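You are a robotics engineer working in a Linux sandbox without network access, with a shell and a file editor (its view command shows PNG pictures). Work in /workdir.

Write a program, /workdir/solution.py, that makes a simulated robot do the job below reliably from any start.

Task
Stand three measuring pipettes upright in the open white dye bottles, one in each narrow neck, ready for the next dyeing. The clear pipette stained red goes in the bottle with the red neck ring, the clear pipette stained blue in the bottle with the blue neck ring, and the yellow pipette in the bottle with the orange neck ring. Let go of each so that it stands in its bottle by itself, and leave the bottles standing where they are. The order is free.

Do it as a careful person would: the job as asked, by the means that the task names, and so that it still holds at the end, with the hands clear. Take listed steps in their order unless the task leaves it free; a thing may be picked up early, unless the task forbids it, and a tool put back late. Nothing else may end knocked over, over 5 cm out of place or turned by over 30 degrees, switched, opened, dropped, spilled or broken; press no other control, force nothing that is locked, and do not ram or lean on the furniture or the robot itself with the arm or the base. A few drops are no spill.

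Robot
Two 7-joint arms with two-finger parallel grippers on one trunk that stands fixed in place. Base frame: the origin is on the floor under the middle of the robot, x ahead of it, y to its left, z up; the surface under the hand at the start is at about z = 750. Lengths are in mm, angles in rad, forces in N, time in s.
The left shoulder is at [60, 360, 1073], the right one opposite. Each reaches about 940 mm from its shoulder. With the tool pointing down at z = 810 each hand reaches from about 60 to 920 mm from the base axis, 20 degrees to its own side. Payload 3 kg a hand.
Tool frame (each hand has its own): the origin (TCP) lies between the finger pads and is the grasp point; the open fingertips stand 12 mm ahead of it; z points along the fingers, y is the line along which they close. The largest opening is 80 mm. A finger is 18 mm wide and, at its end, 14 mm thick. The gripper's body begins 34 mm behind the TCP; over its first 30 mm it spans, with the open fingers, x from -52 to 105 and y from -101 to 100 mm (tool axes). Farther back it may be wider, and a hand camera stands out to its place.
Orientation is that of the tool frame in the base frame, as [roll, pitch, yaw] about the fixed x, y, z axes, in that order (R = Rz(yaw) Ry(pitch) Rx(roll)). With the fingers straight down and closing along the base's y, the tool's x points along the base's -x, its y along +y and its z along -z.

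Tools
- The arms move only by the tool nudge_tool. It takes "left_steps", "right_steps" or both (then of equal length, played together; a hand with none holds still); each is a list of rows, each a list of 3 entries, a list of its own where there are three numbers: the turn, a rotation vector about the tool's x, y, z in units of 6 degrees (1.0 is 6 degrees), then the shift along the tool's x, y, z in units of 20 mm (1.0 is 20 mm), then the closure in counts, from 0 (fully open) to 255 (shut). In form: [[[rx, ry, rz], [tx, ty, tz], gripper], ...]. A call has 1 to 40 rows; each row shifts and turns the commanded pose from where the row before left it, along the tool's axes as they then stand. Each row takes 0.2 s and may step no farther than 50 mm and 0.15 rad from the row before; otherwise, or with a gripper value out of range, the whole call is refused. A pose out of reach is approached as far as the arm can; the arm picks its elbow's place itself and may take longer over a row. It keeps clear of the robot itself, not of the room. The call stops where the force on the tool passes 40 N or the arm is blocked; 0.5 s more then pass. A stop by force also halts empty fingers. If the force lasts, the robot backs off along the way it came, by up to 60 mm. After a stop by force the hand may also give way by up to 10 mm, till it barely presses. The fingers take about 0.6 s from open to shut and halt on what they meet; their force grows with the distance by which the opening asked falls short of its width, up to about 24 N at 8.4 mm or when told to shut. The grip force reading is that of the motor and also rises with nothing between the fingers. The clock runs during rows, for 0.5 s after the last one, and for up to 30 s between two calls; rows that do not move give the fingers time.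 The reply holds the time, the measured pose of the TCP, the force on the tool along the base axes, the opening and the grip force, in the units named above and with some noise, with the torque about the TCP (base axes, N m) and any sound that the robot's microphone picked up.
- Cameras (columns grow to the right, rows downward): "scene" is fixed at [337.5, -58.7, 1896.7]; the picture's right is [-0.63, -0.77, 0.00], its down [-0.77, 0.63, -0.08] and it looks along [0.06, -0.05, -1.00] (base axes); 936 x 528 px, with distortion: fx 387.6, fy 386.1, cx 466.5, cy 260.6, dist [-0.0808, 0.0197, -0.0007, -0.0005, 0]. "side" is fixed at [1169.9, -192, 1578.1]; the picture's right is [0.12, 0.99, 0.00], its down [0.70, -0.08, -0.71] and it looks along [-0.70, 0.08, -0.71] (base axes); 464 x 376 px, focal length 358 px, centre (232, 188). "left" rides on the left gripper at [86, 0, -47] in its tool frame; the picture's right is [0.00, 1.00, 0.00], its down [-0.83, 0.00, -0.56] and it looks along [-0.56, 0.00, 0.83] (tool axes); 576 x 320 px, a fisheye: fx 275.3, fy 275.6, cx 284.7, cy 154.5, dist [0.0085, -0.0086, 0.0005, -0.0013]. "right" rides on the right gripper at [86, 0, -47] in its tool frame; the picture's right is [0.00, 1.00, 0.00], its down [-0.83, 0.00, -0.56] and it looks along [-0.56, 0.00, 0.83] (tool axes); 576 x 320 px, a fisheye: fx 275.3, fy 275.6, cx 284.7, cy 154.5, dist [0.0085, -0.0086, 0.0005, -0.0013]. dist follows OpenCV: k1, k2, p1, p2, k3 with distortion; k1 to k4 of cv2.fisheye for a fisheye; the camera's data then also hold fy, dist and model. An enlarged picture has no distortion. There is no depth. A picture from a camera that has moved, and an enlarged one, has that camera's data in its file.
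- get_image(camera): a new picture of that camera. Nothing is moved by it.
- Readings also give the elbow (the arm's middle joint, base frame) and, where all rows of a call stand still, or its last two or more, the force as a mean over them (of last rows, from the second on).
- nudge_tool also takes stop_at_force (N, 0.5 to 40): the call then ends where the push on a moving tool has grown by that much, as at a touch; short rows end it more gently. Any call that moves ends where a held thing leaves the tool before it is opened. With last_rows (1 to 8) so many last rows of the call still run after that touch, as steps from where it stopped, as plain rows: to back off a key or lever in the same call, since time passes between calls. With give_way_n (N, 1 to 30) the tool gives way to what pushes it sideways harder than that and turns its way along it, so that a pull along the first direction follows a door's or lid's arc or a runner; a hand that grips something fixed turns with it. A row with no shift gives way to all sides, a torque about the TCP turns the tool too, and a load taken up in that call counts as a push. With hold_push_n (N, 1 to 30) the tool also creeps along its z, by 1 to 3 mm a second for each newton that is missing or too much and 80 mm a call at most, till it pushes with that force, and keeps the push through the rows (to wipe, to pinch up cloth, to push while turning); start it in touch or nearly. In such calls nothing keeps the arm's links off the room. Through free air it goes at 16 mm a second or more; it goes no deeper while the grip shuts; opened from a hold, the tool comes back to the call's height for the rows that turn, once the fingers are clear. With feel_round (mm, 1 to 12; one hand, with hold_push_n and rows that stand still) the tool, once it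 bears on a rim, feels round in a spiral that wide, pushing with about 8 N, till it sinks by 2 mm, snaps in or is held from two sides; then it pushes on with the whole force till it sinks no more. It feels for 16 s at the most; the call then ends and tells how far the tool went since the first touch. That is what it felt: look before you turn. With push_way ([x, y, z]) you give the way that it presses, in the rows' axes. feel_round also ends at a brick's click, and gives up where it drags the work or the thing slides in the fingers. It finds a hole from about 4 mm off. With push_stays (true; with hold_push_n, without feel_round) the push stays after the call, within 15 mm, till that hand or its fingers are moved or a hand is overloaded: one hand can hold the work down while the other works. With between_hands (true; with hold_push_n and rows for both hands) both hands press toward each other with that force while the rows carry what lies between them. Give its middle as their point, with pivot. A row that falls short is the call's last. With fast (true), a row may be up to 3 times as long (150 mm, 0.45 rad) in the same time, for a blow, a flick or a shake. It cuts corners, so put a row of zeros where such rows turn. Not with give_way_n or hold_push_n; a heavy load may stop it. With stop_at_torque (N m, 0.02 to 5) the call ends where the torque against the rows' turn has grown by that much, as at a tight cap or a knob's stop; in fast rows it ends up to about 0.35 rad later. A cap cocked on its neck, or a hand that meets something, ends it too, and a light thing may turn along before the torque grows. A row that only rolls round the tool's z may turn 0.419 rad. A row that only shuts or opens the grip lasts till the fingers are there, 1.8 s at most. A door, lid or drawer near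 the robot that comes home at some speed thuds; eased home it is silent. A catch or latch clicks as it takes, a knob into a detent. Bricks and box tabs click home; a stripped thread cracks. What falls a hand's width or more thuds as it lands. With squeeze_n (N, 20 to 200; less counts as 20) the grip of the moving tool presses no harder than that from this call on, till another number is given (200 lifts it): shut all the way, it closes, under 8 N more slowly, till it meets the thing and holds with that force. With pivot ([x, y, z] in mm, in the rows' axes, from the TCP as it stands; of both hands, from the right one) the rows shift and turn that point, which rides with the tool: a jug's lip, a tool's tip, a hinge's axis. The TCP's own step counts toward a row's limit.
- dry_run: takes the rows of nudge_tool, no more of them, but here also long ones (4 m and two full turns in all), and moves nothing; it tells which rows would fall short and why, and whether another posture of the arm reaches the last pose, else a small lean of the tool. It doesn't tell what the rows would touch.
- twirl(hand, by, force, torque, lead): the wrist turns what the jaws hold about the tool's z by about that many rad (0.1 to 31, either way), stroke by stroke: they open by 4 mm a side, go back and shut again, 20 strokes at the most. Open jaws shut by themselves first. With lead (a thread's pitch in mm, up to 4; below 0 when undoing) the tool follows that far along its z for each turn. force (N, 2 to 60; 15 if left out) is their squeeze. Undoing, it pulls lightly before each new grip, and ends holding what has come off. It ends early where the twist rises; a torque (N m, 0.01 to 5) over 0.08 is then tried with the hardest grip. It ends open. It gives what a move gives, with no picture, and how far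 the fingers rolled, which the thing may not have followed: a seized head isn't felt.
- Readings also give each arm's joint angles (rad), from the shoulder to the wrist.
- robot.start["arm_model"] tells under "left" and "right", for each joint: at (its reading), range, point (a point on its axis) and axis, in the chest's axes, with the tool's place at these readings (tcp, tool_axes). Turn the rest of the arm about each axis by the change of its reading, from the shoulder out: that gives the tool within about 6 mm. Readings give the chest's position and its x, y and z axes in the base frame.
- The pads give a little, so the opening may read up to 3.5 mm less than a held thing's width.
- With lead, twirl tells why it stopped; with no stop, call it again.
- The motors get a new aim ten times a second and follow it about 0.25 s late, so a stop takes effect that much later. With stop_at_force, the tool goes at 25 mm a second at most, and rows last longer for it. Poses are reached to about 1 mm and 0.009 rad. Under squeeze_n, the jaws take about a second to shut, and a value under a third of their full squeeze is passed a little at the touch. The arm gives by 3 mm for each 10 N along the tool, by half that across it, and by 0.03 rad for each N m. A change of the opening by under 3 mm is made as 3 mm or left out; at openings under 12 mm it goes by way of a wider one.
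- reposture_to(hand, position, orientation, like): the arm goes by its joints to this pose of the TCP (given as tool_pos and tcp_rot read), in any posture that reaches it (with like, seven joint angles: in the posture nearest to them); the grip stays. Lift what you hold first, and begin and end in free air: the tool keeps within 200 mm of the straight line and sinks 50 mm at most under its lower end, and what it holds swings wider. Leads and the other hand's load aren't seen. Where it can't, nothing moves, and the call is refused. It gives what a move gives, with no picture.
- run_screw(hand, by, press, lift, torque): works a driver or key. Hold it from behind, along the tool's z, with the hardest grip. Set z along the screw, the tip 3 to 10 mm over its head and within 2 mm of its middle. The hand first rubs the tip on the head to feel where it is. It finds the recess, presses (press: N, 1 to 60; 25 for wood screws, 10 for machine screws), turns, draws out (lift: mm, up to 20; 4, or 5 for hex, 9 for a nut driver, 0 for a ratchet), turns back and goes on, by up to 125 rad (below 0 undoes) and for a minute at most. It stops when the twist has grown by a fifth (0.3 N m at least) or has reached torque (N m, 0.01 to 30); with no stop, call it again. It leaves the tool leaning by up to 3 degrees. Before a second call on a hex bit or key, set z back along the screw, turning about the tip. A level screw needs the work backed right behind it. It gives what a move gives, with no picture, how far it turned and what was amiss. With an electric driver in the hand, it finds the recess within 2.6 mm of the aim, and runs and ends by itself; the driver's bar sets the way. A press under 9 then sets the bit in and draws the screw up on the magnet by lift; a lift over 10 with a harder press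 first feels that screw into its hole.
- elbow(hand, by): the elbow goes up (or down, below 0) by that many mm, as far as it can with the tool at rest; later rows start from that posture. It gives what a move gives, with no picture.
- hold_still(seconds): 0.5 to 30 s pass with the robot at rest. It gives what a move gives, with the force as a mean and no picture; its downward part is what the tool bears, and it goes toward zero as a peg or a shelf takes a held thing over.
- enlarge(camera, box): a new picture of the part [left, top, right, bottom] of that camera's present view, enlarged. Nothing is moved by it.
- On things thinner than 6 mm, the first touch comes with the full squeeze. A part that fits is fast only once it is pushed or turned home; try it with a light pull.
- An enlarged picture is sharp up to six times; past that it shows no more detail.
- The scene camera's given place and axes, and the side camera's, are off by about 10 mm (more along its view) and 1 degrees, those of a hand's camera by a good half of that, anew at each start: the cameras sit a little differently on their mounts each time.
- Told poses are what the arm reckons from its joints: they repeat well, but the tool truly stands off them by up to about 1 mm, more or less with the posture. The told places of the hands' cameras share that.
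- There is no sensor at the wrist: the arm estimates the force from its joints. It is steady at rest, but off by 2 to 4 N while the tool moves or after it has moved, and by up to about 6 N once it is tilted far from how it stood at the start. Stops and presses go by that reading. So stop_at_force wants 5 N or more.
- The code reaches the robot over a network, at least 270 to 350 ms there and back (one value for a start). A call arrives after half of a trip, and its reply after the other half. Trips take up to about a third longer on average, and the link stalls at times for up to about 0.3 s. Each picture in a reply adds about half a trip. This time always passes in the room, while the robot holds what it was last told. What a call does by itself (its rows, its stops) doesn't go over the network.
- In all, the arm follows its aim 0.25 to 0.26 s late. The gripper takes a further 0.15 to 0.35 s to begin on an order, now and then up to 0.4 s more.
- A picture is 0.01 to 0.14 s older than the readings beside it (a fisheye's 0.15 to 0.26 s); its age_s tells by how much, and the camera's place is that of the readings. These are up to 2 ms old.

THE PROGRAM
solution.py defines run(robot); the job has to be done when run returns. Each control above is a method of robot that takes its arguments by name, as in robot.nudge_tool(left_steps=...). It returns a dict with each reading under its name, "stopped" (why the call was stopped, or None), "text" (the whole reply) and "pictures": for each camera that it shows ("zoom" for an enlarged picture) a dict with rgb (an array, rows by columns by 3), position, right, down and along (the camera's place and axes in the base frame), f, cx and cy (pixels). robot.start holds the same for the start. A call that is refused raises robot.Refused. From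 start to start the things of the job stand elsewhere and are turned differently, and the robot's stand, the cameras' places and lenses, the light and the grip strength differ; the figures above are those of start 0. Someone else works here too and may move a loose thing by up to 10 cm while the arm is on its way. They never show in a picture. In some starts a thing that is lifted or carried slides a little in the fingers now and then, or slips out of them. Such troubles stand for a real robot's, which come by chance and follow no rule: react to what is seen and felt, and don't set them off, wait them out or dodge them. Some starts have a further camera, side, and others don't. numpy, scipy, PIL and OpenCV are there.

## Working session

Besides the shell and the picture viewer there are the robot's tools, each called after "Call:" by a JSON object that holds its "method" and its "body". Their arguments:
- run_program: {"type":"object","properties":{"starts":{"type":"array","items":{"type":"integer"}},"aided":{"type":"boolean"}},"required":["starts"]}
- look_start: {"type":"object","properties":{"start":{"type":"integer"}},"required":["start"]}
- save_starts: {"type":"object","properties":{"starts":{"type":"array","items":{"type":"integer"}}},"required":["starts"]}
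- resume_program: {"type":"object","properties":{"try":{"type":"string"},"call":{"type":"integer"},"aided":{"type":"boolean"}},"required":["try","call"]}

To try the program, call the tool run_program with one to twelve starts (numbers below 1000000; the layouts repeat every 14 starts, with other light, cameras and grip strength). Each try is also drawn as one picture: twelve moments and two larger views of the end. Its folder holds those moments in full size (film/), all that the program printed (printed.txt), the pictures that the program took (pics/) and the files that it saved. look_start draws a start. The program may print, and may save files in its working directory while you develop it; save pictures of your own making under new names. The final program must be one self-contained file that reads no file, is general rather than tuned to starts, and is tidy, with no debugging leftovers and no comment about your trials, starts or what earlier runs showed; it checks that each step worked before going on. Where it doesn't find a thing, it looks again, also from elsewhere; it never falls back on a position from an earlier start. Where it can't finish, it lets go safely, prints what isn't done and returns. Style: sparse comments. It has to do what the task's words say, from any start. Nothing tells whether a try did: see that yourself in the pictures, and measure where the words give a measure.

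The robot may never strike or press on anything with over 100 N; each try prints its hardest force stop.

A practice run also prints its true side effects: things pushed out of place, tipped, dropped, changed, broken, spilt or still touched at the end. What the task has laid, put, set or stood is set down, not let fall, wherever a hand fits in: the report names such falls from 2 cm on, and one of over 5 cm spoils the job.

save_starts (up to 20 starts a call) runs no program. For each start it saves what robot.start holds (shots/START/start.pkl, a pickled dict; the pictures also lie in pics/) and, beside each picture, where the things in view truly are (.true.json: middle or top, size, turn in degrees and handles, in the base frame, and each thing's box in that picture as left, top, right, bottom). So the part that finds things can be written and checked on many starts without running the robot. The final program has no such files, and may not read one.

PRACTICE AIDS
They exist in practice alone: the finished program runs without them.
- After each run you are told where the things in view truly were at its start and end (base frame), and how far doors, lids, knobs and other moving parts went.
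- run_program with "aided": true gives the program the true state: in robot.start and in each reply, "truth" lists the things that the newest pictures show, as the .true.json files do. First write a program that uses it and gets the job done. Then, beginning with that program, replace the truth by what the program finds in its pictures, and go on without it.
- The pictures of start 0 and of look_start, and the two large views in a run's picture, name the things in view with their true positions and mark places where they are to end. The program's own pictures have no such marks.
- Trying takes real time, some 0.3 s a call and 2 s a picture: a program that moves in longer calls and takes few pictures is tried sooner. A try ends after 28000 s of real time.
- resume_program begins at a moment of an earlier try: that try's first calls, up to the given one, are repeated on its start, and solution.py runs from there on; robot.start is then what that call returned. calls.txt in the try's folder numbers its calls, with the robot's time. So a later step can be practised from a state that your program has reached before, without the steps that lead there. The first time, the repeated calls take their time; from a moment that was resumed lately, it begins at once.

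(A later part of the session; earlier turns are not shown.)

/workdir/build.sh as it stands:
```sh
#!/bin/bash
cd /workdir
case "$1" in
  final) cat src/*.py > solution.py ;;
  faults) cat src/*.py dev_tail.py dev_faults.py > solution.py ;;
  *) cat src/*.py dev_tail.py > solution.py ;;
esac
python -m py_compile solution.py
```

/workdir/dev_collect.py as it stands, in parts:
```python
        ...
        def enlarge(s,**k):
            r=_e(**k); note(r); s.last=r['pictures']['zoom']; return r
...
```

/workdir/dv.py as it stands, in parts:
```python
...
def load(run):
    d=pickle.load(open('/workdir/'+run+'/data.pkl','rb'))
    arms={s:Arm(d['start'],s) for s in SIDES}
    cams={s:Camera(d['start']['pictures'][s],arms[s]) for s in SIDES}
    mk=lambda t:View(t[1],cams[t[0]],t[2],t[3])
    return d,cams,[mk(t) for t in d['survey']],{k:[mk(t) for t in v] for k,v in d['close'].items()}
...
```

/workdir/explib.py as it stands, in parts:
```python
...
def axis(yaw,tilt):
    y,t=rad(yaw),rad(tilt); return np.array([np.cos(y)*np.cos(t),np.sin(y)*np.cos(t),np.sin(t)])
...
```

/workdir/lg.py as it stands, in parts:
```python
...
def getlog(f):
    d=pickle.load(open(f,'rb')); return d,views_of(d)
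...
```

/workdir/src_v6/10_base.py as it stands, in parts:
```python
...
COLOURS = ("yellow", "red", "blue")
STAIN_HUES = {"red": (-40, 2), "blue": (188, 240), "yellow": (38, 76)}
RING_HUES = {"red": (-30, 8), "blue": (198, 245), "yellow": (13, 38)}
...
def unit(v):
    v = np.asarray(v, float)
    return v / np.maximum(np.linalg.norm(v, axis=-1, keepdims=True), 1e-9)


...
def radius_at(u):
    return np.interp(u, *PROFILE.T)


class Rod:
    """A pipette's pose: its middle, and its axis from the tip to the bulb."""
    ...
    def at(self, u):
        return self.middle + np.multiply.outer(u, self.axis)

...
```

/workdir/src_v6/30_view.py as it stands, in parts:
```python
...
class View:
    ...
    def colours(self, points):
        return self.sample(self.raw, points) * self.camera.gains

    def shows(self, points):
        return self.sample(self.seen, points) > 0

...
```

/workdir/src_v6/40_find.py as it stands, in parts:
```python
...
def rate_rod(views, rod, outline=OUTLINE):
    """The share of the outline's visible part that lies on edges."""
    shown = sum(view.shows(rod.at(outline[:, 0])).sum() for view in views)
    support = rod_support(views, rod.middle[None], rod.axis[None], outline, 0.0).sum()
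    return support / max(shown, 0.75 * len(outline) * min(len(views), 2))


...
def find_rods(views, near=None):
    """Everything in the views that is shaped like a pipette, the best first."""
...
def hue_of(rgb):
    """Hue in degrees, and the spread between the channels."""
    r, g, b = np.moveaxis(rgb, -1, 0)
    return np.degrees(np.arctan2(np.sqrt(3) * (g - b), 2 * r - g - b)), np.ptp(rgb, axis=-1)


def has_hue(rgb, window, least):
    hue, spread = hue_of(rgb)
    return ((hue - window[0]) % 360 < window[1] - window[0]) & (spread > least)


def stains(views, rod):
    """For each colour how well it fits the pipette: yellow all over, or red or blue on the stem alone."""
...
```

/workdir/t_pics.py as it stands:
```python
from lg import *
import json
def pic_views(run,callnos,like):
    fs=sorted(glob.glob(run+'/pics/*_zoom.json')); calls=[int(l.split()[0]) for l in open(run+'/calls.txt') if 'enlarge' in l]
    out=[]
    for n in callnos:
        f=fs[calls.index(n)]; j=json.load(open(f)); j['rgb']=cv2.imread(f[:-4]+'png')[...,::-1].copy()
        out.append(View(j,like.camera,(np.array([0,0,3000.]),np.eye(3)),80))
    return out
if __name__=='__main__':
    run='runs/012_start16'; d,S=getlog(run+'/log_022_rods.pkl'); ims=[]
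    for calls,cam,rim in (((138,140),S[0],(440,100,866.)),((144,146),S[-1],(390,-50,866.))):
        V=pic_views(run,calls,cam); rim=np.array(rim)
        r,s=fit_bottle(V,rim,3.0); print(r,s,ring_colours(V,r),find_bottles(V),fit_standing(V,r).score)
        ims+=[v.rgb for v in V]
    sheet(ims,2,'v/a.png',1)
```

View /workdir/v/a.png

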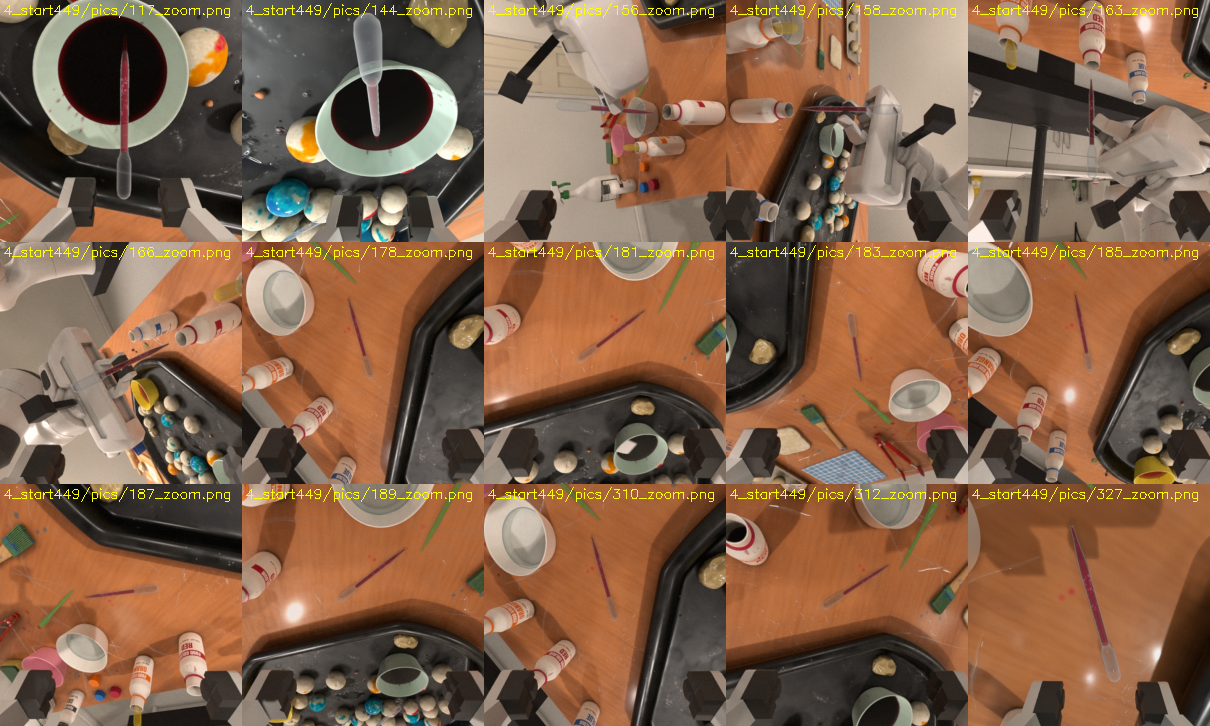

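```bash
cd /workdir && export OMP_NUM_THREADS=1 OPENBLAS_NUM_THREADS=1; cat dv.py | head -40; ls runs/035_start449/*rods.pkl; cat > t_449.py <<'E'
from t_pics import *
d,S=getlog('runs/035_start449/log_022_rods.pkl')
print([ (v.camera.gains.round(3).tolist()) for v in (S[0],S[-1])])
run='runs/034_start449'
for calls in ((148,150,152,154,156,158),(270,272,274,276,278,280)):
    V=pic_views(run,calls,S[0])
    print([v.position.round() for v in V])
    rods=find_rods(V,np.array([640,200,755.]))
    for r in rods[:5]: print('%.2f'%r.score,r.middle.round(1),r.axis.round(2),{k:round(float(x),2) for k,x in stains(V,r).items()}, 'rate %.2f'%rate_rod(V,r))
E
python t_449.py
```

```text
import pickle, glob, sys, numpy as np, cv2
src=''.join(open(f).read() for f in sorted(glob.glob('/workdir/src/*.py')))
import os
if open('/workdir/lib.py').read()!=src: open('/workdir/lib.tmp%d'%os.getpid(),'w').write(src); os.replace('/workdir/lib.tmp%d'%os.getpid(),'/workdir/lib.py')
from lib import *
import lib
RUNS=['runs/008_start10']+['runs/009_start%d'%s for s in (5,2,6,12,9)]
def load(run):
    d=pickle.load(open('/workdir/'+run+'/data.pkl','rb'))
    arms={s:Arm(d['start'],s) for s in SIDES}
    cams={s:Camera(d['start']['pictures'][s],arms[s]) for s in SIDES}
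    mk=lambda t:View(t[1],cams[t[0]],t[2],t[3])
    return d,cams,[mk(t) for t in d['survey']],{k:[mk(t) for t in v] for k,v in d['close'].items()}
def sheet(ims,cols,out,scale=1):
    h=max(i.shape[0] for i in ims); w=max(i.shape[1] for i in ims)
    rows=(len(ims)+cols-1)//cols
    S=np.zeros((rows*h,cols*w,3),np.uint8)
    for k,i in enumerate(ims):
        i=np.clip(i,0,255).astype(np.uint8)
        if i.ndim==2: i=np.dstack([i]*3)
        S[k//cols*h:k//cols*h+i.shape[0],k%cols*w:k%cols*w+i.shape[1]]=i
    if scale!=1: S=cv2.resize(S,None,fx=scale,fy=scale,interpolation=cv2.INTER_AREA if scale<1 else cv2.INTER_LINEAR)
    cv2.imwrite(out,S[...,::-1])
def true_rod(d,name):
    t=[t for t in d['truth'] if t['name']==name][-1]
    return Rod(t['centre'],heading(rad(t['yaw']),rad(t['tilt'])))
NAMES=['yellow pipette','red-stained pipette','blue-stained pipette','green pipette']
def calibrated(run):
    import os
    d,c,sv,cl=load(run); f='/workdir/'+run+'/cal.pkl'
    if not os.path.exists(f):
        calibrate(sv); pickle.dump({s:c[s].error for s in SIDES},open(f,'wb'))
    e=pickle.load(open(f,'rb'))
    for s in SIDES: c[s].error=e[s]; balance_colours(c[s],sv)
    for v in sv+sum(cl.values(),[]): v.settle()
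    return d,c,sv,cl
np.set_printoptions(precision=2,suppress=True,linewidth=200)
def crop(v,centre,half=110,z=None,rods=(),cols=((0,255,0),(255,0,255),(255,255,0),(0,255,255)),scale=2):
    im=np.clip(v.rgb,0,255).astype(np.uint8).copy(); im=cv2.resize(im,None,fx=scale,fy=scale,interpolation=cv2.INTER_CUBIC)
    for r,c in zip(rods,list(cols)*9):
runs/035_start449/log_022_rods.pkl
runs/035_start449/log_034_rods.pkl
runs/035_start449/log_088_rods.pkl
runs/035_start449/log_137_rods.pkl
[[0.976, 0.993, 1.031], [0.914, 1.002, 1.091]]
[array([ 761.,  149., 1066.]), array([ 555.,  202., 1066.]), array([ 573.,    7., 1042.]), array([ 732.,  287., 1043.]), array([ 733.,    9., 1042.]), array([ 571.,  285., 1042.])]
0.43 [693.  307.  757.4] [-0.19  0.98 -0.03] {'red': 0.0, 'blue': 0.0, 'yellow': 0.0} rate 0.30
0.35 [648.4 166.3 732.8] [-0.35 -0.94  0.06] {'red': 0.31, 'blue': 0.0, 'yellow': 0.0} rate 0.44
0.26 [651.9 172.3 749.7] [-0.33 -0.94  0.07] {'red': 0.09, 'blue': 0.0, 'yellow': 0.0} rate 0.32
0.21 [815.2 303.4 739.4] [-0.16 -0.98  0.15] {'red': 0.0, 'blue': -0.0, 'yellow': 0.0} rate 0.33
0.20 [739.2 447.5 755.2] [-0.13 -0.93  0.35] {'red': -0.28, 'blue': 0.0, 'yellow': 0.0} rate 0.25
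[array([ 751.,  151., 1054.]), array([ 546.,   95., 1054.]), array([ 561.,  285., 1031.]), array([ 723.,   12., 1031.]), array([ 721.,  288., 1030.]), array([ 481.,  147., 1030.])]
0.43 [692.7 322.3 746.2] [-0.19  0.98  0.04] {'red': 0.0, 'blue': 0.0, 'yellow': 0.0} rate 0.30
0.43 [676.3 323.5 759.1] [-0.14  0.99 -0.07] {'red': 0.0, 'blue': 0.0, 'yellow': 0.0} rate 0.27
0.28 [641.4 164.7 746.2] [-0.37 -0.92  0.14] {'red': 0.14, 'blue': 0.0, 'yellow': 0.0} rate 0.33
0.27 [651.2 171.1 748. ] [-0.33 -0.94  0.06] {'red': 0.08, 'blue': 0.0, 'yellow': 0.0} rate 0.33
0.25 [445.  274.9 765.7] [ 0.63 -0.66  0.41] {'red': 0.0, 'blue': 0.0, 'yellow': 0.0} rate 0.27
```

```bash
cd /workdir && export OMP_NUM_THREADS=1 OPENBLAS_NUM_THREADS=1; cat > t_449.py <<'E'
from t_pics import *
d,S=getlog('runs/035_start449/log_022_rods.pkl')
print([ (v.position.round(), v.camera.error.round(3).tolist()) for v in (S[0],S[-1])])
run='runs/034_start449'
for cam in (S[0],S[-1]):
  for calls in ((148,150,152,154,156,158),(270,272,274,276,278,280)):
    V=pic_views(run,calls,cam)
    rods=find_rods(V,np.array([640,200,755.]))
    for r in rods[:4]: print('%.2f'%r.score,r.middle.round(1),r.axis.round(2),{k:round(float(x),2) for k,x in stains(V,r).items()}, 'rate %.2f'%rate_rod(V,r))
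    print()
E
python t_449.py
```

```text
[(array([ 380., -232., 1205.]), [-1.452, -3.17, 2.765, -0.002, -0.003, -0.008]), (array([ 781.,  169., 1170.]), [-2.973, 3.554, 0.898, -0.011, 0.001, -0.007])]
0.43 [693.  307.  757.4] [-0.19  0.98 -0.03] {'red': 0.0, 'blue': 0.0, 'yellow': 0.0} rate 0.30
0.35 [648.4 166.3 732.8] [-0.35 -0.94  0.06] {'red': 0.31, 'blue': 0.0, 'yellow': 0.0} rate 0.44
0.26 [651.9 172.3 749.7] [-0.33 -0.94  0.07] {'red': 0.09, 'blue': 0.0, 'yellow': 0.0} rate 0.32
0.21 [815.2 303.4 739.4] [-0.16 -0.98  0.15] {'red': 0.0, 'blue': -0.0, 'yellow': 0.0} rate 0.33

0.43 [692.7 322.3 746.2] [-0.19  0.98  0.04] {'red': 0.0, 'blue': 0.0, 'yellow': 0.0} rate 0.30
0.43 [676.3 323.5 759.1] [-0.14  0.99 -0.07] {'red': 0.0, 'blue': 0.0, 'yellow': 0.0} rate 0.27
0.28 [641.4 164.7 746.2] [-0.37 -0.92  0.14] {'red': 0.14, 'blue': 0.0, 'yellow': 0.0} rate 0.33
0.27 [651.2 171.1 748. ] [-0.33 -0.94  0.06] {'red': 0.08, 'blue': 0.0, 'yellow': 0.0} rate 0.33

0.71 [685.  316.6 755.9] [-0.19  0.98  0.02] {'red': 0.0, 'blue': 0.0, 'yellow': 0.0} rate 0.76
0.59 [647.9 164.7 754.7] [-0.34 -0.94  0.06] {'red': 0.12, 'blue': 0.0, 'yellow': 0.0} rate 0.52
0.33 [815.3 314.7 752.1] [-0.12 -0.99  0.07] {'red': 0.0, 'blue': 0.0, 'yellow': 0.0} rate 0.41
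0.24 [752.7  49.9 764.1] [0.91 0.41 0.07] {'red': 0.0, 'blue': 0.0, 'yellow': 0.0} rate 0.16

0.70 [684.6 314.  757.2] [-0.19  0.98  0.03] {'red': 0.0, 'blue': 0.0, 'yellow': 0.0} rate 0.58
0.54 [647.8 164.4 754.4] [-0.34 -0.94  0.06] {'red': 0.2, 'blue': 0.0, 'yellow': 0.0} rate 0.51
0.31 [612.1  66.3 759.4] [ 0.34  0.94 -0.02] {'red': 0.0, 'blue': 0.0, 'yellow': 0.0} rate 0.22
0.29 [814.1 316.1 754.3] [-0.12 -0.99 -0.  ] {'red': 0.0, 'blue': 0.0, 'yellow': 0.0} rate 0.45
```

```bash
cd /workdir && export OMP_NUM_THREADS=1 OPENBLAS_NUM_THREADS=1; cat t_col.py | head -40; cat > t_449.py <<'E'
from t_pics import *
d,S=getlog('runs/035_start449/log_022_rods.pkl')
run='runs/034_start449'
V=pic_views(run,(148,150,152,154,156,158),S[-1])
rod=find_rods(V,np.array([640,200,755.]))[1]
u, offset = np.meshgrid(np.r_[-62:-14], (-1.2, 0, 1.2))
for view in V:
    side = unit(np.cross(rod.axis, rod.middle - view.position))
    inner = view.colours(rod.at(u) + offset[..., None] * side).reshape(-1,3)
    beside = view.colours(rod.at(u) + ((radius_at(u) + 3))[..., None] * side).reshape(-1,3)
    print(np.median(inner,0),np.median(beside,0),[ (k,np.percentile(hue_of(inner-k*beside)[0],[20,50,80]).round().tolist(), round(float(np.median(hue_of(inner-k*beside)[1]/inner.max(1))),2)) for k in (0,.25,.35,.5)])
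E
python t_449.py; ls runs/*/log_*_rods.pkl | wc -l; du -sh runs
```

```text
from dv import *
ims=[]
for run in RUNS:
    d,c,sv,cl=calibrated(run); print(c['left'].gains,c['right'].gains)
    for n in NAMES:
        T=true_rod(d,n); vs=[v for v in sv if v.shows(T.at(np.array([-60,70.]))).all()]
        r=fit_rod(vs,T); v=vs[0]
        side=unit(np.cross(r.axis,r.middle-v.position))
        U,V=np.meshgrid(np.arange(-80,80,.4),np.arange(-14,14.1,.4))
        A=v.sample(v.rgb,r.at(U)+V[...,None]*side); ims.append(A)
        H=cv2.cvtColor(A/255,cv2.COLOR_RGB2HSV)
        f=lambda u0,u1,w=2.:np.median(H[(U>u0)&(U<u1)&(abs(V)<w)],0)
        print('  ',n[:5],'bulb',f(42,64),'stem',f(-45,-20),'tip',f(-65,-52,1),'bg',np.median(H[(U>42)&(abs(V)>9)],0))
sheet(ims,4,'v/a.png',1.1)
[109.71  44.1   51.29] [154.96 100.23  63.84] [(0, [-9.0, -6.0, -3.0], 0.6), (0.25, [-22.0, -18.0, -16.0], 0.47), (0.35, [-30.0, -26.0, -24.0], 0.42), (0.5, [-49.0, -44.0, -40.0], 0.34)]
[111.53  46.11  54.02] [166.39 110.25  72.02] [(0, [-8.0, -4.0, 0.0], 0.56), (0.25, [-21.0, -17.0, -13.0], 0.43), (0.35, [-29.0, -26.0, -22.0], 0.38), (0.5, [-53.0, -44.0, -38.0], 0.3)]
[113.82  60.14  66.57] [161.82 104.74  67.66] [(0, [-9.0, -7.0, -5.0], 0.47), (0.25, [-27.0, -25.0, -22.0], 0.35), (0.35, [-41.0, -37.0, -34.0], 0.3), (0.5, [-72.0, -62.0, -56.0], 0.24)]
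[105.59  42.1   49.11] [153.13 101.23  66.57] [(0, [-9.0, -6.0, -3.0], 0.59), (0.25, [-21.0, -18.0, -16.0], 0.47), (0.35, [-29.0, -26.0, -23.0], 0.42), (0.5, [-47.0, -43.0, -39.0], 0.35)]
[119.76  57.13  63.29] [170.04 110.25  70.93] [(0, [-9.0, -6.0, -1.0], 0.5), (0.25, [-24.0, -20.0, -17.0], 0.38), (0.35, [-35.0, -31.0, -27.0], 0.32), (0.5, [-60.0, -53.0, -46.0], 0.25)]
[104.22  42.1   50.2 ] [157.24 104.74  70.39] [(0, [-8.0, -4.0, 2.0], 0.57), (0.25, [-22.0, -17.0, -12.0], 0.44), (0.35, [-30.0, -26.0, -21.0], 0.39), (0.5, [-55.0, -43.0, -39.0], 0.31)]
303
6.2G	runs
```

```bash
cd /workdir && export OMP_NUM_THREADS=1 OPENBLAS_NUM_THREADS=1; nproc; free -g | head -2; cat > t_stain.py <<'E'
from lg import *
from multiprocessing import Pool
u, offset = np.meshgrid(np.r_[-62:-14, 42:66], (-1.2, 0, 1.2))
def samples(V,rod):
    out=[]
    for view in V:
        side = unit(np.cross(rod.axis, rod.middle - view.position)); shown = view.shows(rod.at(u))
        if (shown&(u<0)).sum()>60 and (shown&(u>0)).sum()>20:
            inner = view.colours(rod.at(u) + offset[..., None] * side)
            beside = [view.colours(rod.at(u) + (sign * (radius_at(u) + 3))[..., None] * side) for sign in (-1, 1)]
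            out.append((shown,inner.astype(np.float32),np.array(beside,np.float32)))
    return out
def one(f):
    try: d,V=getlog(f)
    except Exception as e: return []
    return [dict(f=f,i=i,rod=x,near=d['near'],s=samples(V,Rod(*x))) for i,x in enumerate(d['rods'][:10]) if x[2]>0.25]
if __name__=='__main__':
    with Pool(2) as p: R=sum(p.map(one,sorted(glob.glob('runs/*/log_*_rods.pkl')),chunksize=4),[])
    from t_pics import pic_views
    d,S=getlog('runs/035_start449/log_022_rods.pkl')
    for calls in ((148,150,152,154,156,158),(270,272,274,276,278,280)):
        V=pic_views('runs/034_start449',calls,S[-1]); r=find_rods(V,np.array([640,200,755.]))[1]
        R.append(dict(f='runs/034_start449/x%d'%calls[0],i=1,rod=(r.middle,r.axis,r.score),near=1,s=samples(V,r)))
    pickle.dump(R,open('/tmp/stain.pkl','wb')); print(len(R))
E
time python t_stain.py
```

```text
1
               total        used        free      shared  buff/cache   available
Mem:               3           0           3           0           0           3
2272
real	0m29.369s
user	0m36.266s
sys	0m1.244s
```

```bash
cd /workdir && export OMP_NUM_THREADS=1 OPENBLAS_NUM_THREADS=1; cat > t_stain2.py <<'E'
from dv import *
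R=pickle.load(open('/tmp/stain.pkl','rb'))
u, offset = np.meshgrid(np.r_[-62:-14, 42:66], (-1.2, 0, 1.2))
def st(S,k,hues):
    fits=[]
    for shown,inner,beside in S:
        stem, bulb = shown & (u < 0), shown & (u > 0)
        own=inner-k*beside
        red, blue, yellow = (has_hue(own, w, 0.15 * inner.max(-1)).all(0) for w in hues)
        fits.append([red[stem].mean() - red[bulb].mean(), blue[stem].mean() - blue[bulb].mean(), min(yellow[stem].mean(), yellow[bulb].mean())])
    return np.percentile(fits,65,axis=0) if fits else np.zeros(3)
VAR={'A':(0.5,((-40,2),(188,240),(38,76))),'B':(0.5,((-80,2),(188,240),(38,76))),'C':(0.35,((-55,2),(188,240),(38,76)))}
for r in R:
    r['v']={k:st(r['s'],*v) for k,v in VAR.items()}
    m,a,s=r['rod']; el=np.degrees(np.arcsin(a[2])); az=np.degrees(np.arctan2(a[1],a[0]))
    r['lab']='red0' if abs(m[2]-801)<5 and abs(el-24)<5 and abs(az-154)<8 else 'blue0' if abs(m[2]-800)<5 and abs(el)<5 and abs(az-93)<8 and s>0.35 else 'table' if m[2]<765 and s>0.45 else 'other'
for lab in ('red0','blue0','table','other'):
    X=[r for r in R if r['lab']==lab]; print(lab,len(X))
    for k in VAR:
        A=np.array([r['v'][k] for r in X]); print('  ',k,'red',np.percentile(A[:,0],[0,5,50,95,99,100]),'blue',np.percentile(A[:,1],[0,5,50,95,100]),'yel',np.percentile(A[:,2],[0,5,50,95,100]), 'n red>0.15',(A[:,0]>0.15).sum())
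for r in R:
    if r['lab'] in('table','other') and max(v[0] for v in r['v'].values())>0.15:
        print(r['f'][5:],r['lab'],r['near'] is not None,r['rod'][0].round(),'%.2f'%r['rod'][2],[round(float(v[0]),2) for v in r['v'].values()])
E
python t_stain2.py | cut -c1-170 | head -120
```

```text
red0 131
   A red [-0.08  0.81  0.95  1.    1.    1.  ] blue [0. 0. 0. 0. 0.] yel [0. 0. 0. 0. 0.] n red>0.15 128
   B red [-0.08  0.81  0.95  1.    1.    1.  ] blue [0. 0. 0. 0. 0.] yel [0. 0. 0. 0. 0.] n red>0.15 128
   C red [-0.08  0.81  0.95  1.    1.    1.  ] blue [-0.  0.  0.  0.  0.] yel [0. 0. 0. 0. 0.] n red>0.15 128
blue0 192
   A red [0. 0. 0. 0. 0. 0.] blue [0.35 0.47 0.8  0.92 0.94] yel [0. 0. 0. 0. 0.] n red>0.15 0
   B red [0. 0. 0. 0. 0. 0.] blue [0.35 0.47 0.8  0.92 0.94] yel [0. 0. 0. 0. 0.] n red>0.15 0
   C red [0. 0. 0. 0. 0. 0.] blue [0.38 0.51 0.83 0.92 0.94] yel [0. 0. 0. 0. 0.] n red>0.15 0
table 296
   A red [-0.02  0.    0.    0.    0.39  1.  ] blue [0.  0.  0.  0.  0.7] yel [0. 0. 0. 1. 1.] n red>0.15 10
   B red [-0.02  0.    0.    0.    0.96  1.  ] blue [0.  0.  0.  0.  0.7] yel [0. 0. 0. 1. 1.] n red>0.15 11
   C red [0.   0.   0.   0.   0.99 1.  ] blue [0.   0.   0.   0.   0.59] yel [0. 0. 0. 1. 1.] n red>0.15 12
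other 1653
   A red [-0.91 -0.21  0.    0.38  0.65  1.  ] blue [-0.88 -0.44  0.    0.19  0.92] yel [0. 0. 0. 0. 1.] n red>0.15 151
   B red [-0.91 -0.22  0.    0.38  0.65  1.  ] blue [-0.88 -0.44  0.    0.19  0.92] yel [0. 0. 0. 0. 1.] n red>0.15 151
   C red [-0.92 -0.22  0.    0.39  0.64  1.  ] blue [-0.88 -0.43  0.    0.2   1.  ] yel [0.   0.   0.   0.01 1.  ] n red>0.15 149
010_start5/log_022_rods.pkl other False [629. 436. 761.] 0.34 [0.32, 0.32, 0.29]
011_start5/log_022_rods.pkl other False [608. 435. 762.] 0.39 [0.23, 0.23, 0.12]
011_start5/log_144_rods.pkl other True [ 810. -130.  806.] 0.25 [0.35, 0.35, 0.37]
012_start16/log_217_rods.pkl other True [680. 489. 762.] 0.32 [0.14, 0.14, 0.39]
012_start16/log_217_rods.pkl other True [656. 500. 764.] 0.29 [0.75, 0.75, 0.59]
012_start20/log_108_rods.pkl other True [966. -71. 790.] 0.25 [0.4, 0.4, 0.4]
012_start20/log_227_rods.pkl other False [679. 527. 754.] 0.31 [0.31, 0.31, 0.36]
012_start20/log_251_rods.pkl other False [1037.  -34.  759.] 0.33 [0.37, 0.37, 0.39]
012_start20/log_260_rods.pkl other True [974. -77. 779.] 0.33 [0.36, 0.36, 0.36]
012_start20/log_260_rods.pkl other True [964. -58. 763.] 0.31 [0.22, 0.22, 0.18]
012_start20/log_260_rods.pkl other True [965. -55. 761.] 0.31 [0.2, 0.2, 0.18]
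017_start16/log_123_rods.pkl other True [ 958. -123.  797.] 0.26 [0.33, 0.33, 0.32]
017_start21/log_031_rods.pkl other True [658. 497. 767.] 0.37 [0.57, 0.57, 0.45]
018_start32/log_132_rods.pkl other True [ 960. -123.  797.] 0.26 [0.33, 0.33, 0.32]
018_start38/log_022_rods.pkl other False [809.  -1. 793.] 0.53 [0.82, 0.82, 0.82]
018_start38/log_095_rods.pkl other True [916. -81. 792.] 0.34 [0.27, 0.27, 0.28]
018_start38/log_174_rods.pkl table True [653. -84. 757.] 0.64 [1.0, 1.0, 1.0]
019_start29/log_082_rods.pkl other True [868. -46. 765.] 0.26 [0.27, 0.27, 0.28]
019_start29/log_145_rods.pkl other True [1016. -121.  787.] 0.31 [0.44, 0.44, 0.43]
019_start29/log_145_rods.pkl other True [915. -79. 793.] 0.30 [0.26, 0.26, 0.26]
019_start29/log_145_rods.pkl other True [879.  38. 772.] 0.26 [0.63, 0.63, 0.62]
019_start36/log_022_rods.pkl other False [628. 486. 757.] 0.43 [0.58, 0.58, 0.69]
019_start36/log_022_rods.pkl other False [627. 500. 763.] 0.35 [0.69, 0.69, 0.67]
019_start36/log_022_rods.pkl other False [615. 471. 781.] 0.35 [0.61, 0.61, 0.61]
019_start36/log_092_rods.pkl other True [768. -47. 766.] 0.27 [0.16, 0.16, 0.17]
019_start36/log_143_rods.pkl other True [813. -78. 803.] 0.25 [0.38, 0.38, 0.39]
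019_start39/log_022_rods.pkl other False [628. 487. 755.] 0.43 [0.56, 0.56, 0.53]
019_start39/log_127_rods.pkl other True [ 924. -122.  777.] 0.27 [0.41, 0.41, 0.39]
019_start41/log_034_rods.pkl other True [732. 485. 764.] 0.35 [0.28, 0.28, 0.09]
019_start41/log_171_rods.pkl other False [713. 487. 755.] 0.39 [0.37, 0.37, 0.4]
019_start41/log_171_rods.pkl other False [669. 423. 754.] 0.39 [0.0, 0.05, 0.18]
019_start41/log_186_rods.pkl other True [915. -78. 808.] 0.29 [0.37, 0.37, 0.36]
020_start100/log_140_rods.pkl other True [ 974. -122.  777.] 0.26 [0.44, 0.44, 0.41]
020_start102/log_137_rods.pkl other True [866. -80. 800.] 0.31 [0.36, 0.36, 0.36]
020_start103/log_022_rods.pkl other False [630. 438. 763.] 0.38 [0.57, 0.57, 0.55]
020_start103/log_022_rods.pkl other False [607. 448. 764.] 0.36 [0.72, 0.72, 0.76]
020_start103/log_084_rods.pkl other True [768. -98. 764.] 0.27 [0.09, 0.09, 0.16]
020_start103/log_084_rods.pkl other True [693. -43. 806.] 0.26 [1.0, 1.0, 1.0]
020_start103/log_136_rods.pkl other True [ 816. -127.  796.] 0.26 [0.34, 0.34, 0.36]
020_start104/log_075_rods.pkl other True [818.   5. 770.] 0.28 [0.16, 0.16, 0.15]
020_start104/log_125_rods.pkl other True [866. -29. 799.] 0.31 [0.39, 0.39, 0.39]
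020_start104/log_125_rods.pkl other True [967. -71. 789.] 0.26 [0.41, 0.41, 0.41]
020_start105/log_034_rods.pkl other True [658. 498. 768.] 0.41 [0.7, 0.7, 0.66]
020_start105/log_034_rods.pkl other True [680. 487. 761.] 0.36 [0.21, 0.21, 0.11]
020_start105/log_133_rods.pkl other True [866. -76. 799.] 0.27 [0.35, 0.35, 0.36]
020_start106/log_022_rods.pkl other False [615. 472. 777.] 0.36 [0.39, 0.39, 0.43]
020_start106/log_022_rods.pkl other False [609. 485. 761.] 0.35 [0.34, 0.34, 0.39]
020_start106/log_093_rods.pkl other True [769. -48. 766.] 0.26 [0.16, 0.16, 0.16]
020_start107/log_022_rods.pkl other False [628. 486. 756.] 0.45 [0.51, 0.51, 0.5]
020_start107/log_099_rods.pkl other True [769. -46. 768.] 0.26 [0.35, 0.35, 0.35]
020_start107/log_151_rods.pkl other True [815. -79. 801.] 0.33 [0.38, 0.38, 0.39]
023_start200/log_047_rods.pkl other True [660. 502. 754.] 0.33 [0.38, 0.38, 0.1]
023_start200/log_112_rods.pkl other True [823.  35. 781.] 0.25 [0.48, 0.48, 0.47]
023_start200/log_138_rods.pkl other False [617. 422. 752.] 0.39 [0.0, 0.04, 0.22]
023_start200/log_199_rods.pkl other True [865. -78. 801.] 0.31 [0.38, 0.38, 0.38]
023_start201/log_022_rods.pkl other False [609. 436. 760.] 0.38 [0.34, 0.34, 0.27]
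023_start201/log_022_rods.pkl other False [611. 450. 781.] 0.33 [0.48, 0.48, 0.53]
023_start201/log_090_rods.pkl other False [686. -16. 768.] 0.29 [0.34, 0.34, 0.34]
023_start201/log_216_rods.pkl other False [710. -50. 792.] 0.43 [0.87, 0.87, 0.86]
023_start201/log_238_rods.pkl other False [ 815. -128.  797.] 0.31 [0.32, 0.32, 0.33]
023_start201/log_339_rods.pkl other True [ 814. -129.  801.] 0.29 [0.37, 0.37, 0.37]
023_start202/log_212_rods.pkl other False [864. -28. 798.] 0.34 [0.31, 0.31, 0.33]
023_start202/log_227_rods.pkl other True [864. -29. 803.] 0.27 [0.36, 0.36, 0.38]
023_start202/log_450_rods.pkl other False [679. 537. 756.] 0.38 [0.65, 0.65, 0.59]
023_start202/log_450_rods.pkl other False [739.  71. 768.] 0.27 [0.28, 0.28, 0.25]
023_start202/log_548_rods.pkl other False [680. 537. 765.] 0.39 [0.57, 0.57, 0.52]
023_start202/log_548_rods.pkl other False [658. 548. 766.] 0.36 [0.65, 0.65, 0.54]
023_start202/log_574_rods.pkl other False [656. 547. 766.] 0.29 [0.99, 0.99, 0.89]
023_start203/log_034_rods.pkl other True [656. 494. 763.] 0.39 [0.41, 0.41, 0.43]
023_start203/log_034_rods.pkl other True [685. 485. 775.] 0.34 [0.32, 0.32, 0.33]
023_start203/log_127_rods.pkl table False [552.  81. 754.] 0.56 [0.62, 1.0, 1.0]
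023_start203/log_139_rods.pkl table True [552.  80. 755.] 0.61 [0.44, 0.98, 0.99]
023_start203/log_178_rods.pkl table True [586. 176. 755.] 0.58 [0.39, 0.92, 0.96]
024_start201/log_022_rods.pkl other False [609. 436. 760.] 0.37 [0.41, 0.41, 0.35]
024_start201/log_110_rods.pkl other True [767. -98. 764.] 0.26 [0.13, 0.13, 0.19]
024_start201/log_140_rods.pkl table True [648. 194. 757.] 0.54 [0.37, 0.93, 0.97]
024_start201/log_140_rods.pkl other True [630. 450. 769.] 0.32 [0.76, 0.76, 0.73]
024_start201/log_140_rods.pkl other True [631. 438. 764.] 0.29 [0.53, 0.53, 0.48]
024_start204/log_022_rods.pkl other False [628. 487. 756.] 0.43 [0.64, 0.64, 0.68]
024_start204/log_022_rods.pkl other False [614. 474. 781.] 0.41 [0.42, 0.4, 0.45]
024_start204/log_152_rods.pkl other True [814. -79. 805.] 0.26 [0.29, 0.29, 0.3]
024_start204/log_217_rods.pkl other True [815. -78. 800.] 0.34 [0.39, 0.39, 0.39]
024_start205/log_022_rods.pkl other False [629. 487. 758.] 0.36 [0.51, 0.51, 0.6]
024_start205/log_135_rods.pkl other True [ 923. -121.  777.] 0.26 [0.4, 0.4, 0.39]
026_start308/log_022_rods.pkl other False [609. 336. 762.] 0.43 [0.38, 0.37, 0.28]
026_start308/log_022_rods.pkl other False [633. 352. 762.] 0.32 [0.79, 0.79, 0.79]
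026_start308/log_034_rods.pkl other True [447. 237. 749.] 0.31 [0.4, 0.4, 0.31]
026_start308/log_200_rods.pkl other True [628. 337. 755.] 0.37 [0.33, 0.33, 0.38]
026_start308/log_200_rods.pkl other True [631. 350. 769.] 0.32 [0.41, 0.41, 0.36]
026_start309/log_022_rods.pkl other False [803.   1. 810.] 0.68 [0.83, 0.83, 0.83]
026_start309/log_131_rods.pkl other True [915. -79. 802.] 0.32 [0.4, 0.4, 0.41]
026_start309/log_131_rods.pkl other True [1016. -120.  790.] 0.27 [0.41, 0.41, 0.41]
026_start310/log_139_rods.pkl other True [866. -78. 802.] 0.30 [0.36, 0.36, 0.37]
026_start312/log_133_rods.pkl other True [ 972. -122.  778.] 0.26 [0.42, 0.42, 0.41]
026_start313/log_022_rods.pkl other False [630. 436. 761.] 0.42 [0.47, 0.47, 0.41]
026_start313/log_022_rods.pkl other False [629. 449. 766.] 0.35 [0.65, 0.65, 0.65]
026_start313/log_134_rods.pkl other True [ 815. -130.  801.] 0.29 [0.38, 0.38, 0.39]
026_start318/log_148_rods.pkl other True [1016. -120.  789.] 0.29 [0.4, 0.4, 0.39]
026_start318/log_148_rods.pkl other True [880.  38. 773.] 0.27 [0.66, 0.66, 0.66]
026_start319/log_022_rods.pkl other False [629. 485. 756.] 0.43 [0.57, 0.57, 0.62]
026_start319/log_022_rods.pkl other False [615. 472. 779.] 0.40 [0.45, 0.45, 0.42]
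026_start319/log_034_rods.pkl other True [608. 495. 757.] 0.34 [0.32, 0.32, 0.06]
026_start319/log_125_rods.pkl other True [816. -78. 803.] 0.31 [0.38, 0.38, 0.38]
026_start321/log_146_rods.pkl other True [916. -80. 797.] 0.31 [0.32, 0.32, 0.33]
```

```bash
cd /workdir && sed -i 's/STAIN_HUES = {"red": (-40, 2)/STAIN_HUES = {"red": (-80, 2)/' src/10_base.py && grep -n STAIN_HUES src/10_base.py && python t_stain2.py | grep " table " | cut -c1-150; cat > solution.py <<'E'
def run(robot):
    print(robot.start["text"][:1500])
    r = robot.hold_still(seconds=1.0); print(r["left_tool_pos"], r["left_ft_force"], r["left_torque"])
    r = robot.get_image(camera="left")
    for t in r.get("truth", []):
        if "red-st" in t["name"] or "bowl" in t["name"]: print(t)
    robot.enlarge(camera="left", box=[160, 60, 410, 310])
E
```

```text
30:STAIN_HUES = {"red": (-80, 2), "blue": (188, 240), "yellow": (38, 76)}
018_start38/log_174_rods.pkl table True [653. -84. 757.] 0.64 [1.0, 1.0, 1.0]
023_start203/log_127_rods.pkl table False [552.  81. 754.] 0.56 [0.62, 1.0, 1.0]
023_start203/log_139_rods.pkl table True [552.  80. 755.] 0.61 [0.44, 0.98, 0.99]
023_start203/log_178_rods.pkl table True [586. 176. 755.] 0.58 [0.39, 0.92, 0.96]
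024_start201/log_140_rods.pkl table True [648. 194. 757.] 0.54 [0.37, 0.93, 0.97]
030_start374/log_125_rods.pkl table True [584. 113. 755.] 0.60 [0.35, 0.93, 0.97]
030_start377/log_130_rods.pkl table True [687. 222. 755.] 0.59 [0.32, 0.92, 0.96]
030_start379/log_132_rods.pkl table True [685. 319. 755.] 0.69 [0.0, 0.13, 0.16]
030_start379/log_132_rods.pkl table True [719. 247. 759.] 0.64 [0.2, 0.78, 0.85]
031_start416/log_121_rods.pkl table True [607. 150. 755.] 0.63 [0.36, 0.96, 0.98]
034_start449/x148 table True [648. 165. 755.] 0.59 [0.12, 0.9, 0.99]
034_start449/x270 table True [648. 164. 754.] 0.54 [0.2, 0.84, 0.96]
```

Call:
{"method": "resume_program", "body": {"try": "034_start449", "call": 97, "aided": true}}

```text
start 449: the program ran to its end; ended at 273 s after 3 calls; force stops 0; side effects: green bowl is still touched; picture: runs/036_start449/film.png
truly, at the start (base frame, mm): red-stained pipette middle [807.0, 2.0, 801.0], turned 154.0 degrees; dye bottle middle [490.0, 100.0, 808.0], turned 90.0 degrees; blue-stained pipette middle [922.0, -185.0, 800.0], turned 93.0 degrees; dye bottle middle [440.0, -50.0, 808.0], turned 90.0 degrees; yellow pipette middle [649.0, 183.0, 755.0], turned 4.0 degrees; dye bottle middle [470.0, 220.0, 808.0], turned 90.0 degrees; orange-dotted dough ball middle [655.0, -180.0, 774.0], turned 90.0 degrees; split dough ball middle [721.0, -119.0, 774.0], turned 90.0 degrees; orange-flecked dough ball middle [675.0, -268.0, 774.0], turned 90.0 degrees; plastic bowl middle [585.0, 300.0, 777.0], turned 90.0 degrees; blue-patched dough ball middle [722.0, -251.0, 775.0], turned 90.0 degrees; plastic bowl middle [610.0, -310.0, 780.0], turned 90.0 degrees; lid middle [420.0, 500.0, 861.0], turned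 84.0 degrees; lid middle [400.0, 360.0, 758.0], turned 90.0 degrees; lid middle [460.0, 390.0, 758.0], turned 90.0 degrees; orange and pink dough ball middle [821.0, -80.0, 775.0], turned 90.0 degrees
truly, at the end (base frame, mm): red-stained pipette middle [814.0, -1.0, 798.0], turned 153.0 degrees; dye bottle middle [490.0, 100.0, 808.0], turned 90.0 degrees; blue-stained pipette middle [922.0, -185.0, 800.0], turned 93.0 degrees; dye bottle middle [440.0, -50.0, 808.0], turned 90.0 degrees; yellow pipette middle [469.0, 226.0, 827.0], turned -92.0 degrees; dye bottle middle [470.0, 220.0, 808.0], turned 90.0 degrees; red-stained pipette bulb middle [767.0, 17.0, 819.0], slid to -0.0 (shut 0.0, open 6.0); plastic bowl middle [840.0, -4.0, 781.0], turned 90.0 degrees; wet dough lump middle [796.0, 81.0, 763.0]; orange and pink dough ball middle [821.0, -80.0, 775.0], turned 90.0 degrees; dried chickpea middle [762.0, -85.0, 757.0], turned 90.0 degrees; red-striped dough ball middle [915.0, -22.0, 774.0], turned 90.0 degrees; split dough ball middle [721.0, -119.0, 774.0], turned 90.0 degrees; orange-streaked dough ball middle [938.0, 42.0, 775.0], turned 90.0 degrees; all-blue dough ball middle [874.0, -182.0, 775.0], turned 90.0 degrees; purple-spotted dough ball middle [925.0, -171.0, 775.0], turned 90.0 degrees
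truly, parts that move: spray bottle trigger turns from 0 (shut) to 20 (open) degrees: -0 at the start, -0 to -0 on the way, -0 at the end; red-stained pipette bulb slides from 0 (shut) to 6 (open) mm: -0 at the start, -0 to -0 on the way, -0 at the end
t: 270.5
left_tool_pos: [796.2, 3.8, 820.0]
left_tcp_rot: [3.133, -0.122, -0.469]
left_ft_force: [-2.2, -1.0, 8.3]
left_torque: [-0.13, -0.2, 0.09]
left_grip_width: 34.0
left_finger_force: 0.2
left_joint angles: [0.422, 1.203, 0.056, 0.826, -0.047, 0.993, -3.149]
left_elbow: [353.9, 222.9, 1110.1]
right_tool_pos: [390.1, -539.6, 1243.3]
right_tcp_rot: [-3.136, 0.002, -3.141]
right_ft_force: [0.0, 0.8, -0.7]
right_torque: [-0.27, -0.04, 0.0]
right_grip_width: 79.9
right_finger_force: 0.1
right_joint angles: [-0.353, -0.571, -0.105, 2.18, -0.059, 1.527, -0.438]
right_elbow: [-37.9, -333.1, 1383.0]
left joints allow a turn about the tool's z of: [0.524, -5.411]
chest position: [-0.4, 0.1, 1073.0]
chest axes: [[1.0, 0.0, 0.0003], [0.0, 1.0, 0.0], [-0.0003, 0.0, 1.0]]
[796.2, 3.7, 819.9] [-2.1, -1.3, 7.9] [-0.14, -0.21, 0.1]
{'name': 'red-stained pipette', 'centre': [814.0, -1.0, 798.0], 'size': [148.0, 10.0, 13.0], 'yaw': 153.0, 'tilt': 23, 'foot_top_z': [764.0, 833.0]}
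{'name': 'red-stained pipette bulb', 'centre': [767.0, 18.0, 819.0], 'handles': [[766.0, 14.0, 819.0]], 'moves': 'slides', 'axis': [0.44, 0.9, -0.04], 'now': -0.0, 'shut_open': [0.0, 6.0]}
{'name': 'plastic bowl', 'centre': [840.0, -4.0, 781.0], 'size': [121.0, 119.0, 55.0], 'yaw': 90.0, 'tilt': 1, 'foot_top_z': [752.0, 810.0]}
{'name': 'red-striped dough ball', 'centre': [915.0, -22.0, 774.0], 'size': [46.0, 47.0, 41.0], 'yaw': 90.0, 'tilt': 0, 'foot_top_z': [753.0, 794.0]}
```

```bash
cd /workdir && export OMP_NUM_THREADS=1 OPENBLAS_NUM_THREADS=1; ./build.sh; ls runs/036_start449/pics | tail -5; cat t_terr.py | head -40; grep -A3 "plan_grip" runs/035_start449/notes.txt | grep plan_grip; grep -h "plan_grip" runs/03[01]_*/notes.txt | grep -E "a=\[-0\.8" | cut -c1-130
```

```text
123_left.json
123_left.png
124_zoom.json
124_zoom.png
from t_plan import *
import multiprocessing as mp, os
def f(run):
    cv2.setNumThreads(1)
    if os.path.exists(run+'/terr.pkl'): os.remove(run+'/terr.pkl')
    setup(run)
if __name__=='__main__':
    with mp.Pool(2) as p: p.map(f,RUNS,1)
[ 35  110s] plan_grip 1s left u=56 a=75 flip=-1 roll=-0 open=34 cost 1.29 [704.1 186.8 764.2] 0.97 m=[648.5 183.  754.6] a=[0.997, 0.068, 0.037]
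[ 90  251s] plan_grip 1s right u=-8 a=60 flip=-1 roll=11 open=24 cost 2.69 [815.8  -8.1 809.6] 0.87 m=[ 8.060e+02 -4.000e-01  8.016e+02] a=[-0.823, 0.407, 0.395]
[139  381s] plan_grip 6s right u=-28 a=76 flip=1 roll=-36 open=34 cost 2.57 [ 918.6 -214.8  807.3] 0.86 m=[ 921.3 -186.6  801.3] a=[-0.052, 0.999, -0.003]
[ 81  245s] plan_grip 4s right u=-18 a=76 flip=1 roll=-0 open=24 cost 0.34 [ 723.  -158.   798.9] 0.92 m=[ 706.4 -149.7  801.5] a=
[ 79  239s] plan_grip 2s right u=-8 a=60 flip=1 roll=-11 open=24 cost 2.67 [816.9  -7.7 809. ] 0.97 m=[ 8.072e+02 -1.000e-01  8.01
[ 84  254s] plan_grip 2s right u=-8 a=60 flip=1 roll=-11 open=24 cost 2.39 [815.9  -8.2 809. ] 0.90 m=[ 8.061e+02 -5.000e-01  8.01
[ 86  269s] plan_grip 3s left u=12 a=56 flip=1 roll=11 open=24 cost 2.86 [801.8   5.3 816.8] 0.90 m=[8.066e+02 3.000e-01 8.015e+02
[ 81  229s] plan_grip 6s right u=-18 a=76 flip=1 roll=0 open=24 cost 0.82 [ 721.8 -157.1  796.3] 0.88 m=[ 705.2 -149.1  799.4] a=[
[ 90  261s] plan_grip 6s left u=12 a=56 flip=1 roll=11 open=24 cost 2.87 [801.7   6.3 816.5] 0.91 m=[806.5   1.2 801.3] a=[-0.823,
[ 79  247s] plan_grip 4s right u=-23 a=60 flip=1 roll=-11 open=24 cost 2.62 [828.4 -13.9 803.8] 0.96 m=[ 8.063e+02 -1.000e-01  8.0
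[ 86  257s] plan_grip 5s right u=-8 a=64 flip=1 roll=-11 open=24 cost 2.45 [816.3  -6.8 808.3] 0.87 m=[8.069e+02 3.000e-01 8.020e+
[ 78  235s] plan_grip 2s right u=-13 a=60 flip=1 roll=-11 open=24 cost 2.94 [821.   -8.2 806.6] 0.94 m=[807.1   1.5 800.7] a=[-0.8
[ 85  254s] plan_grip 4s right u=-8 a=64 flip=1 roll=-11 open=24 cost 2.53 [815.7  -6.7 808. ] 0.96 m=[8.065e+02 2.000e-01 8.022e+
[ 91  272s] plan_grip 5s right u=-18 a=76 flip=1 roll=0 open=24 cost 0.20 [ 722.8 -158.6  799. ] 0.90 m=[ 706.5 -150.4  802.1] a=[
[ 85  252s] plan_grip 2s right u=-13 a=60 flip=1 roll=-11 open=24 cost 2.57 [820.1  -9.3 806.6] 0.94 m=[8.063e+02 3.000e-01 8.009e
[ 80  240s] plan_grip 5s right u=-18 a=76 flip=1 roll=0 open=24 cost 0.43 [724.  -57.7 798.3] 0.97 m=[707.4 -49.6 801. ] a=[-0.821
[ 77  246s] plan_grip 10s right u=-18 a=68 flip=1 roll=-11 open=24 cost 2.00 [774.4  39.8 802.7] 0.98 m=[757.   50.8 800.9] a=[-0.
[ 85  249s] plan_grip 3s right u=-13 a=60 flip=1 roll=-11 open=24 cost 2.51 [819.2  -9.4 804.9] 0.94 m=[ 8.057e+02 -1.000e-01  8.0
[ 86  259s] plan_grip 2s left u=17 a=60 flip=1 roll=0 open=24 cost 2.00 [794.9   5.1 815.9] 0.91 m=[805.3  -0.  800. ] a=[-0.821, 
[ 79  247s] plan_grip 2s right u=-18 a=60 flip=1 roll=-11 open=24 cost 2.61 [824.4 -11.6 803.8] 0.93 m=[ 8.068e+02 -4.000e-01  8.0
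[ 84  248s] plan_grip 2s right u=-18 a=60 flip=1 roll=-11 open=24 cost 2.60 [823.5 -10.3 803.8] 0.89 m=[805.9   0.9 801.4] a=[-0.8
[ 85  251s] plan_grip 1s right u=-18 a=60 flip=1 roll=-11 open=24 cost 2.01 [824.1 -10.6 803.8] 0.90 m=[806.3   0.9 800.6] a=[-0.8
[ 79  236s] plan_grip 2s right u=-8 a=60 flip=-1 roll=11 open=24 cost 2.75 [815.3  -7.  808.5] 0.94 m=[8.056e+02 6.000e-01 8.010e+
```

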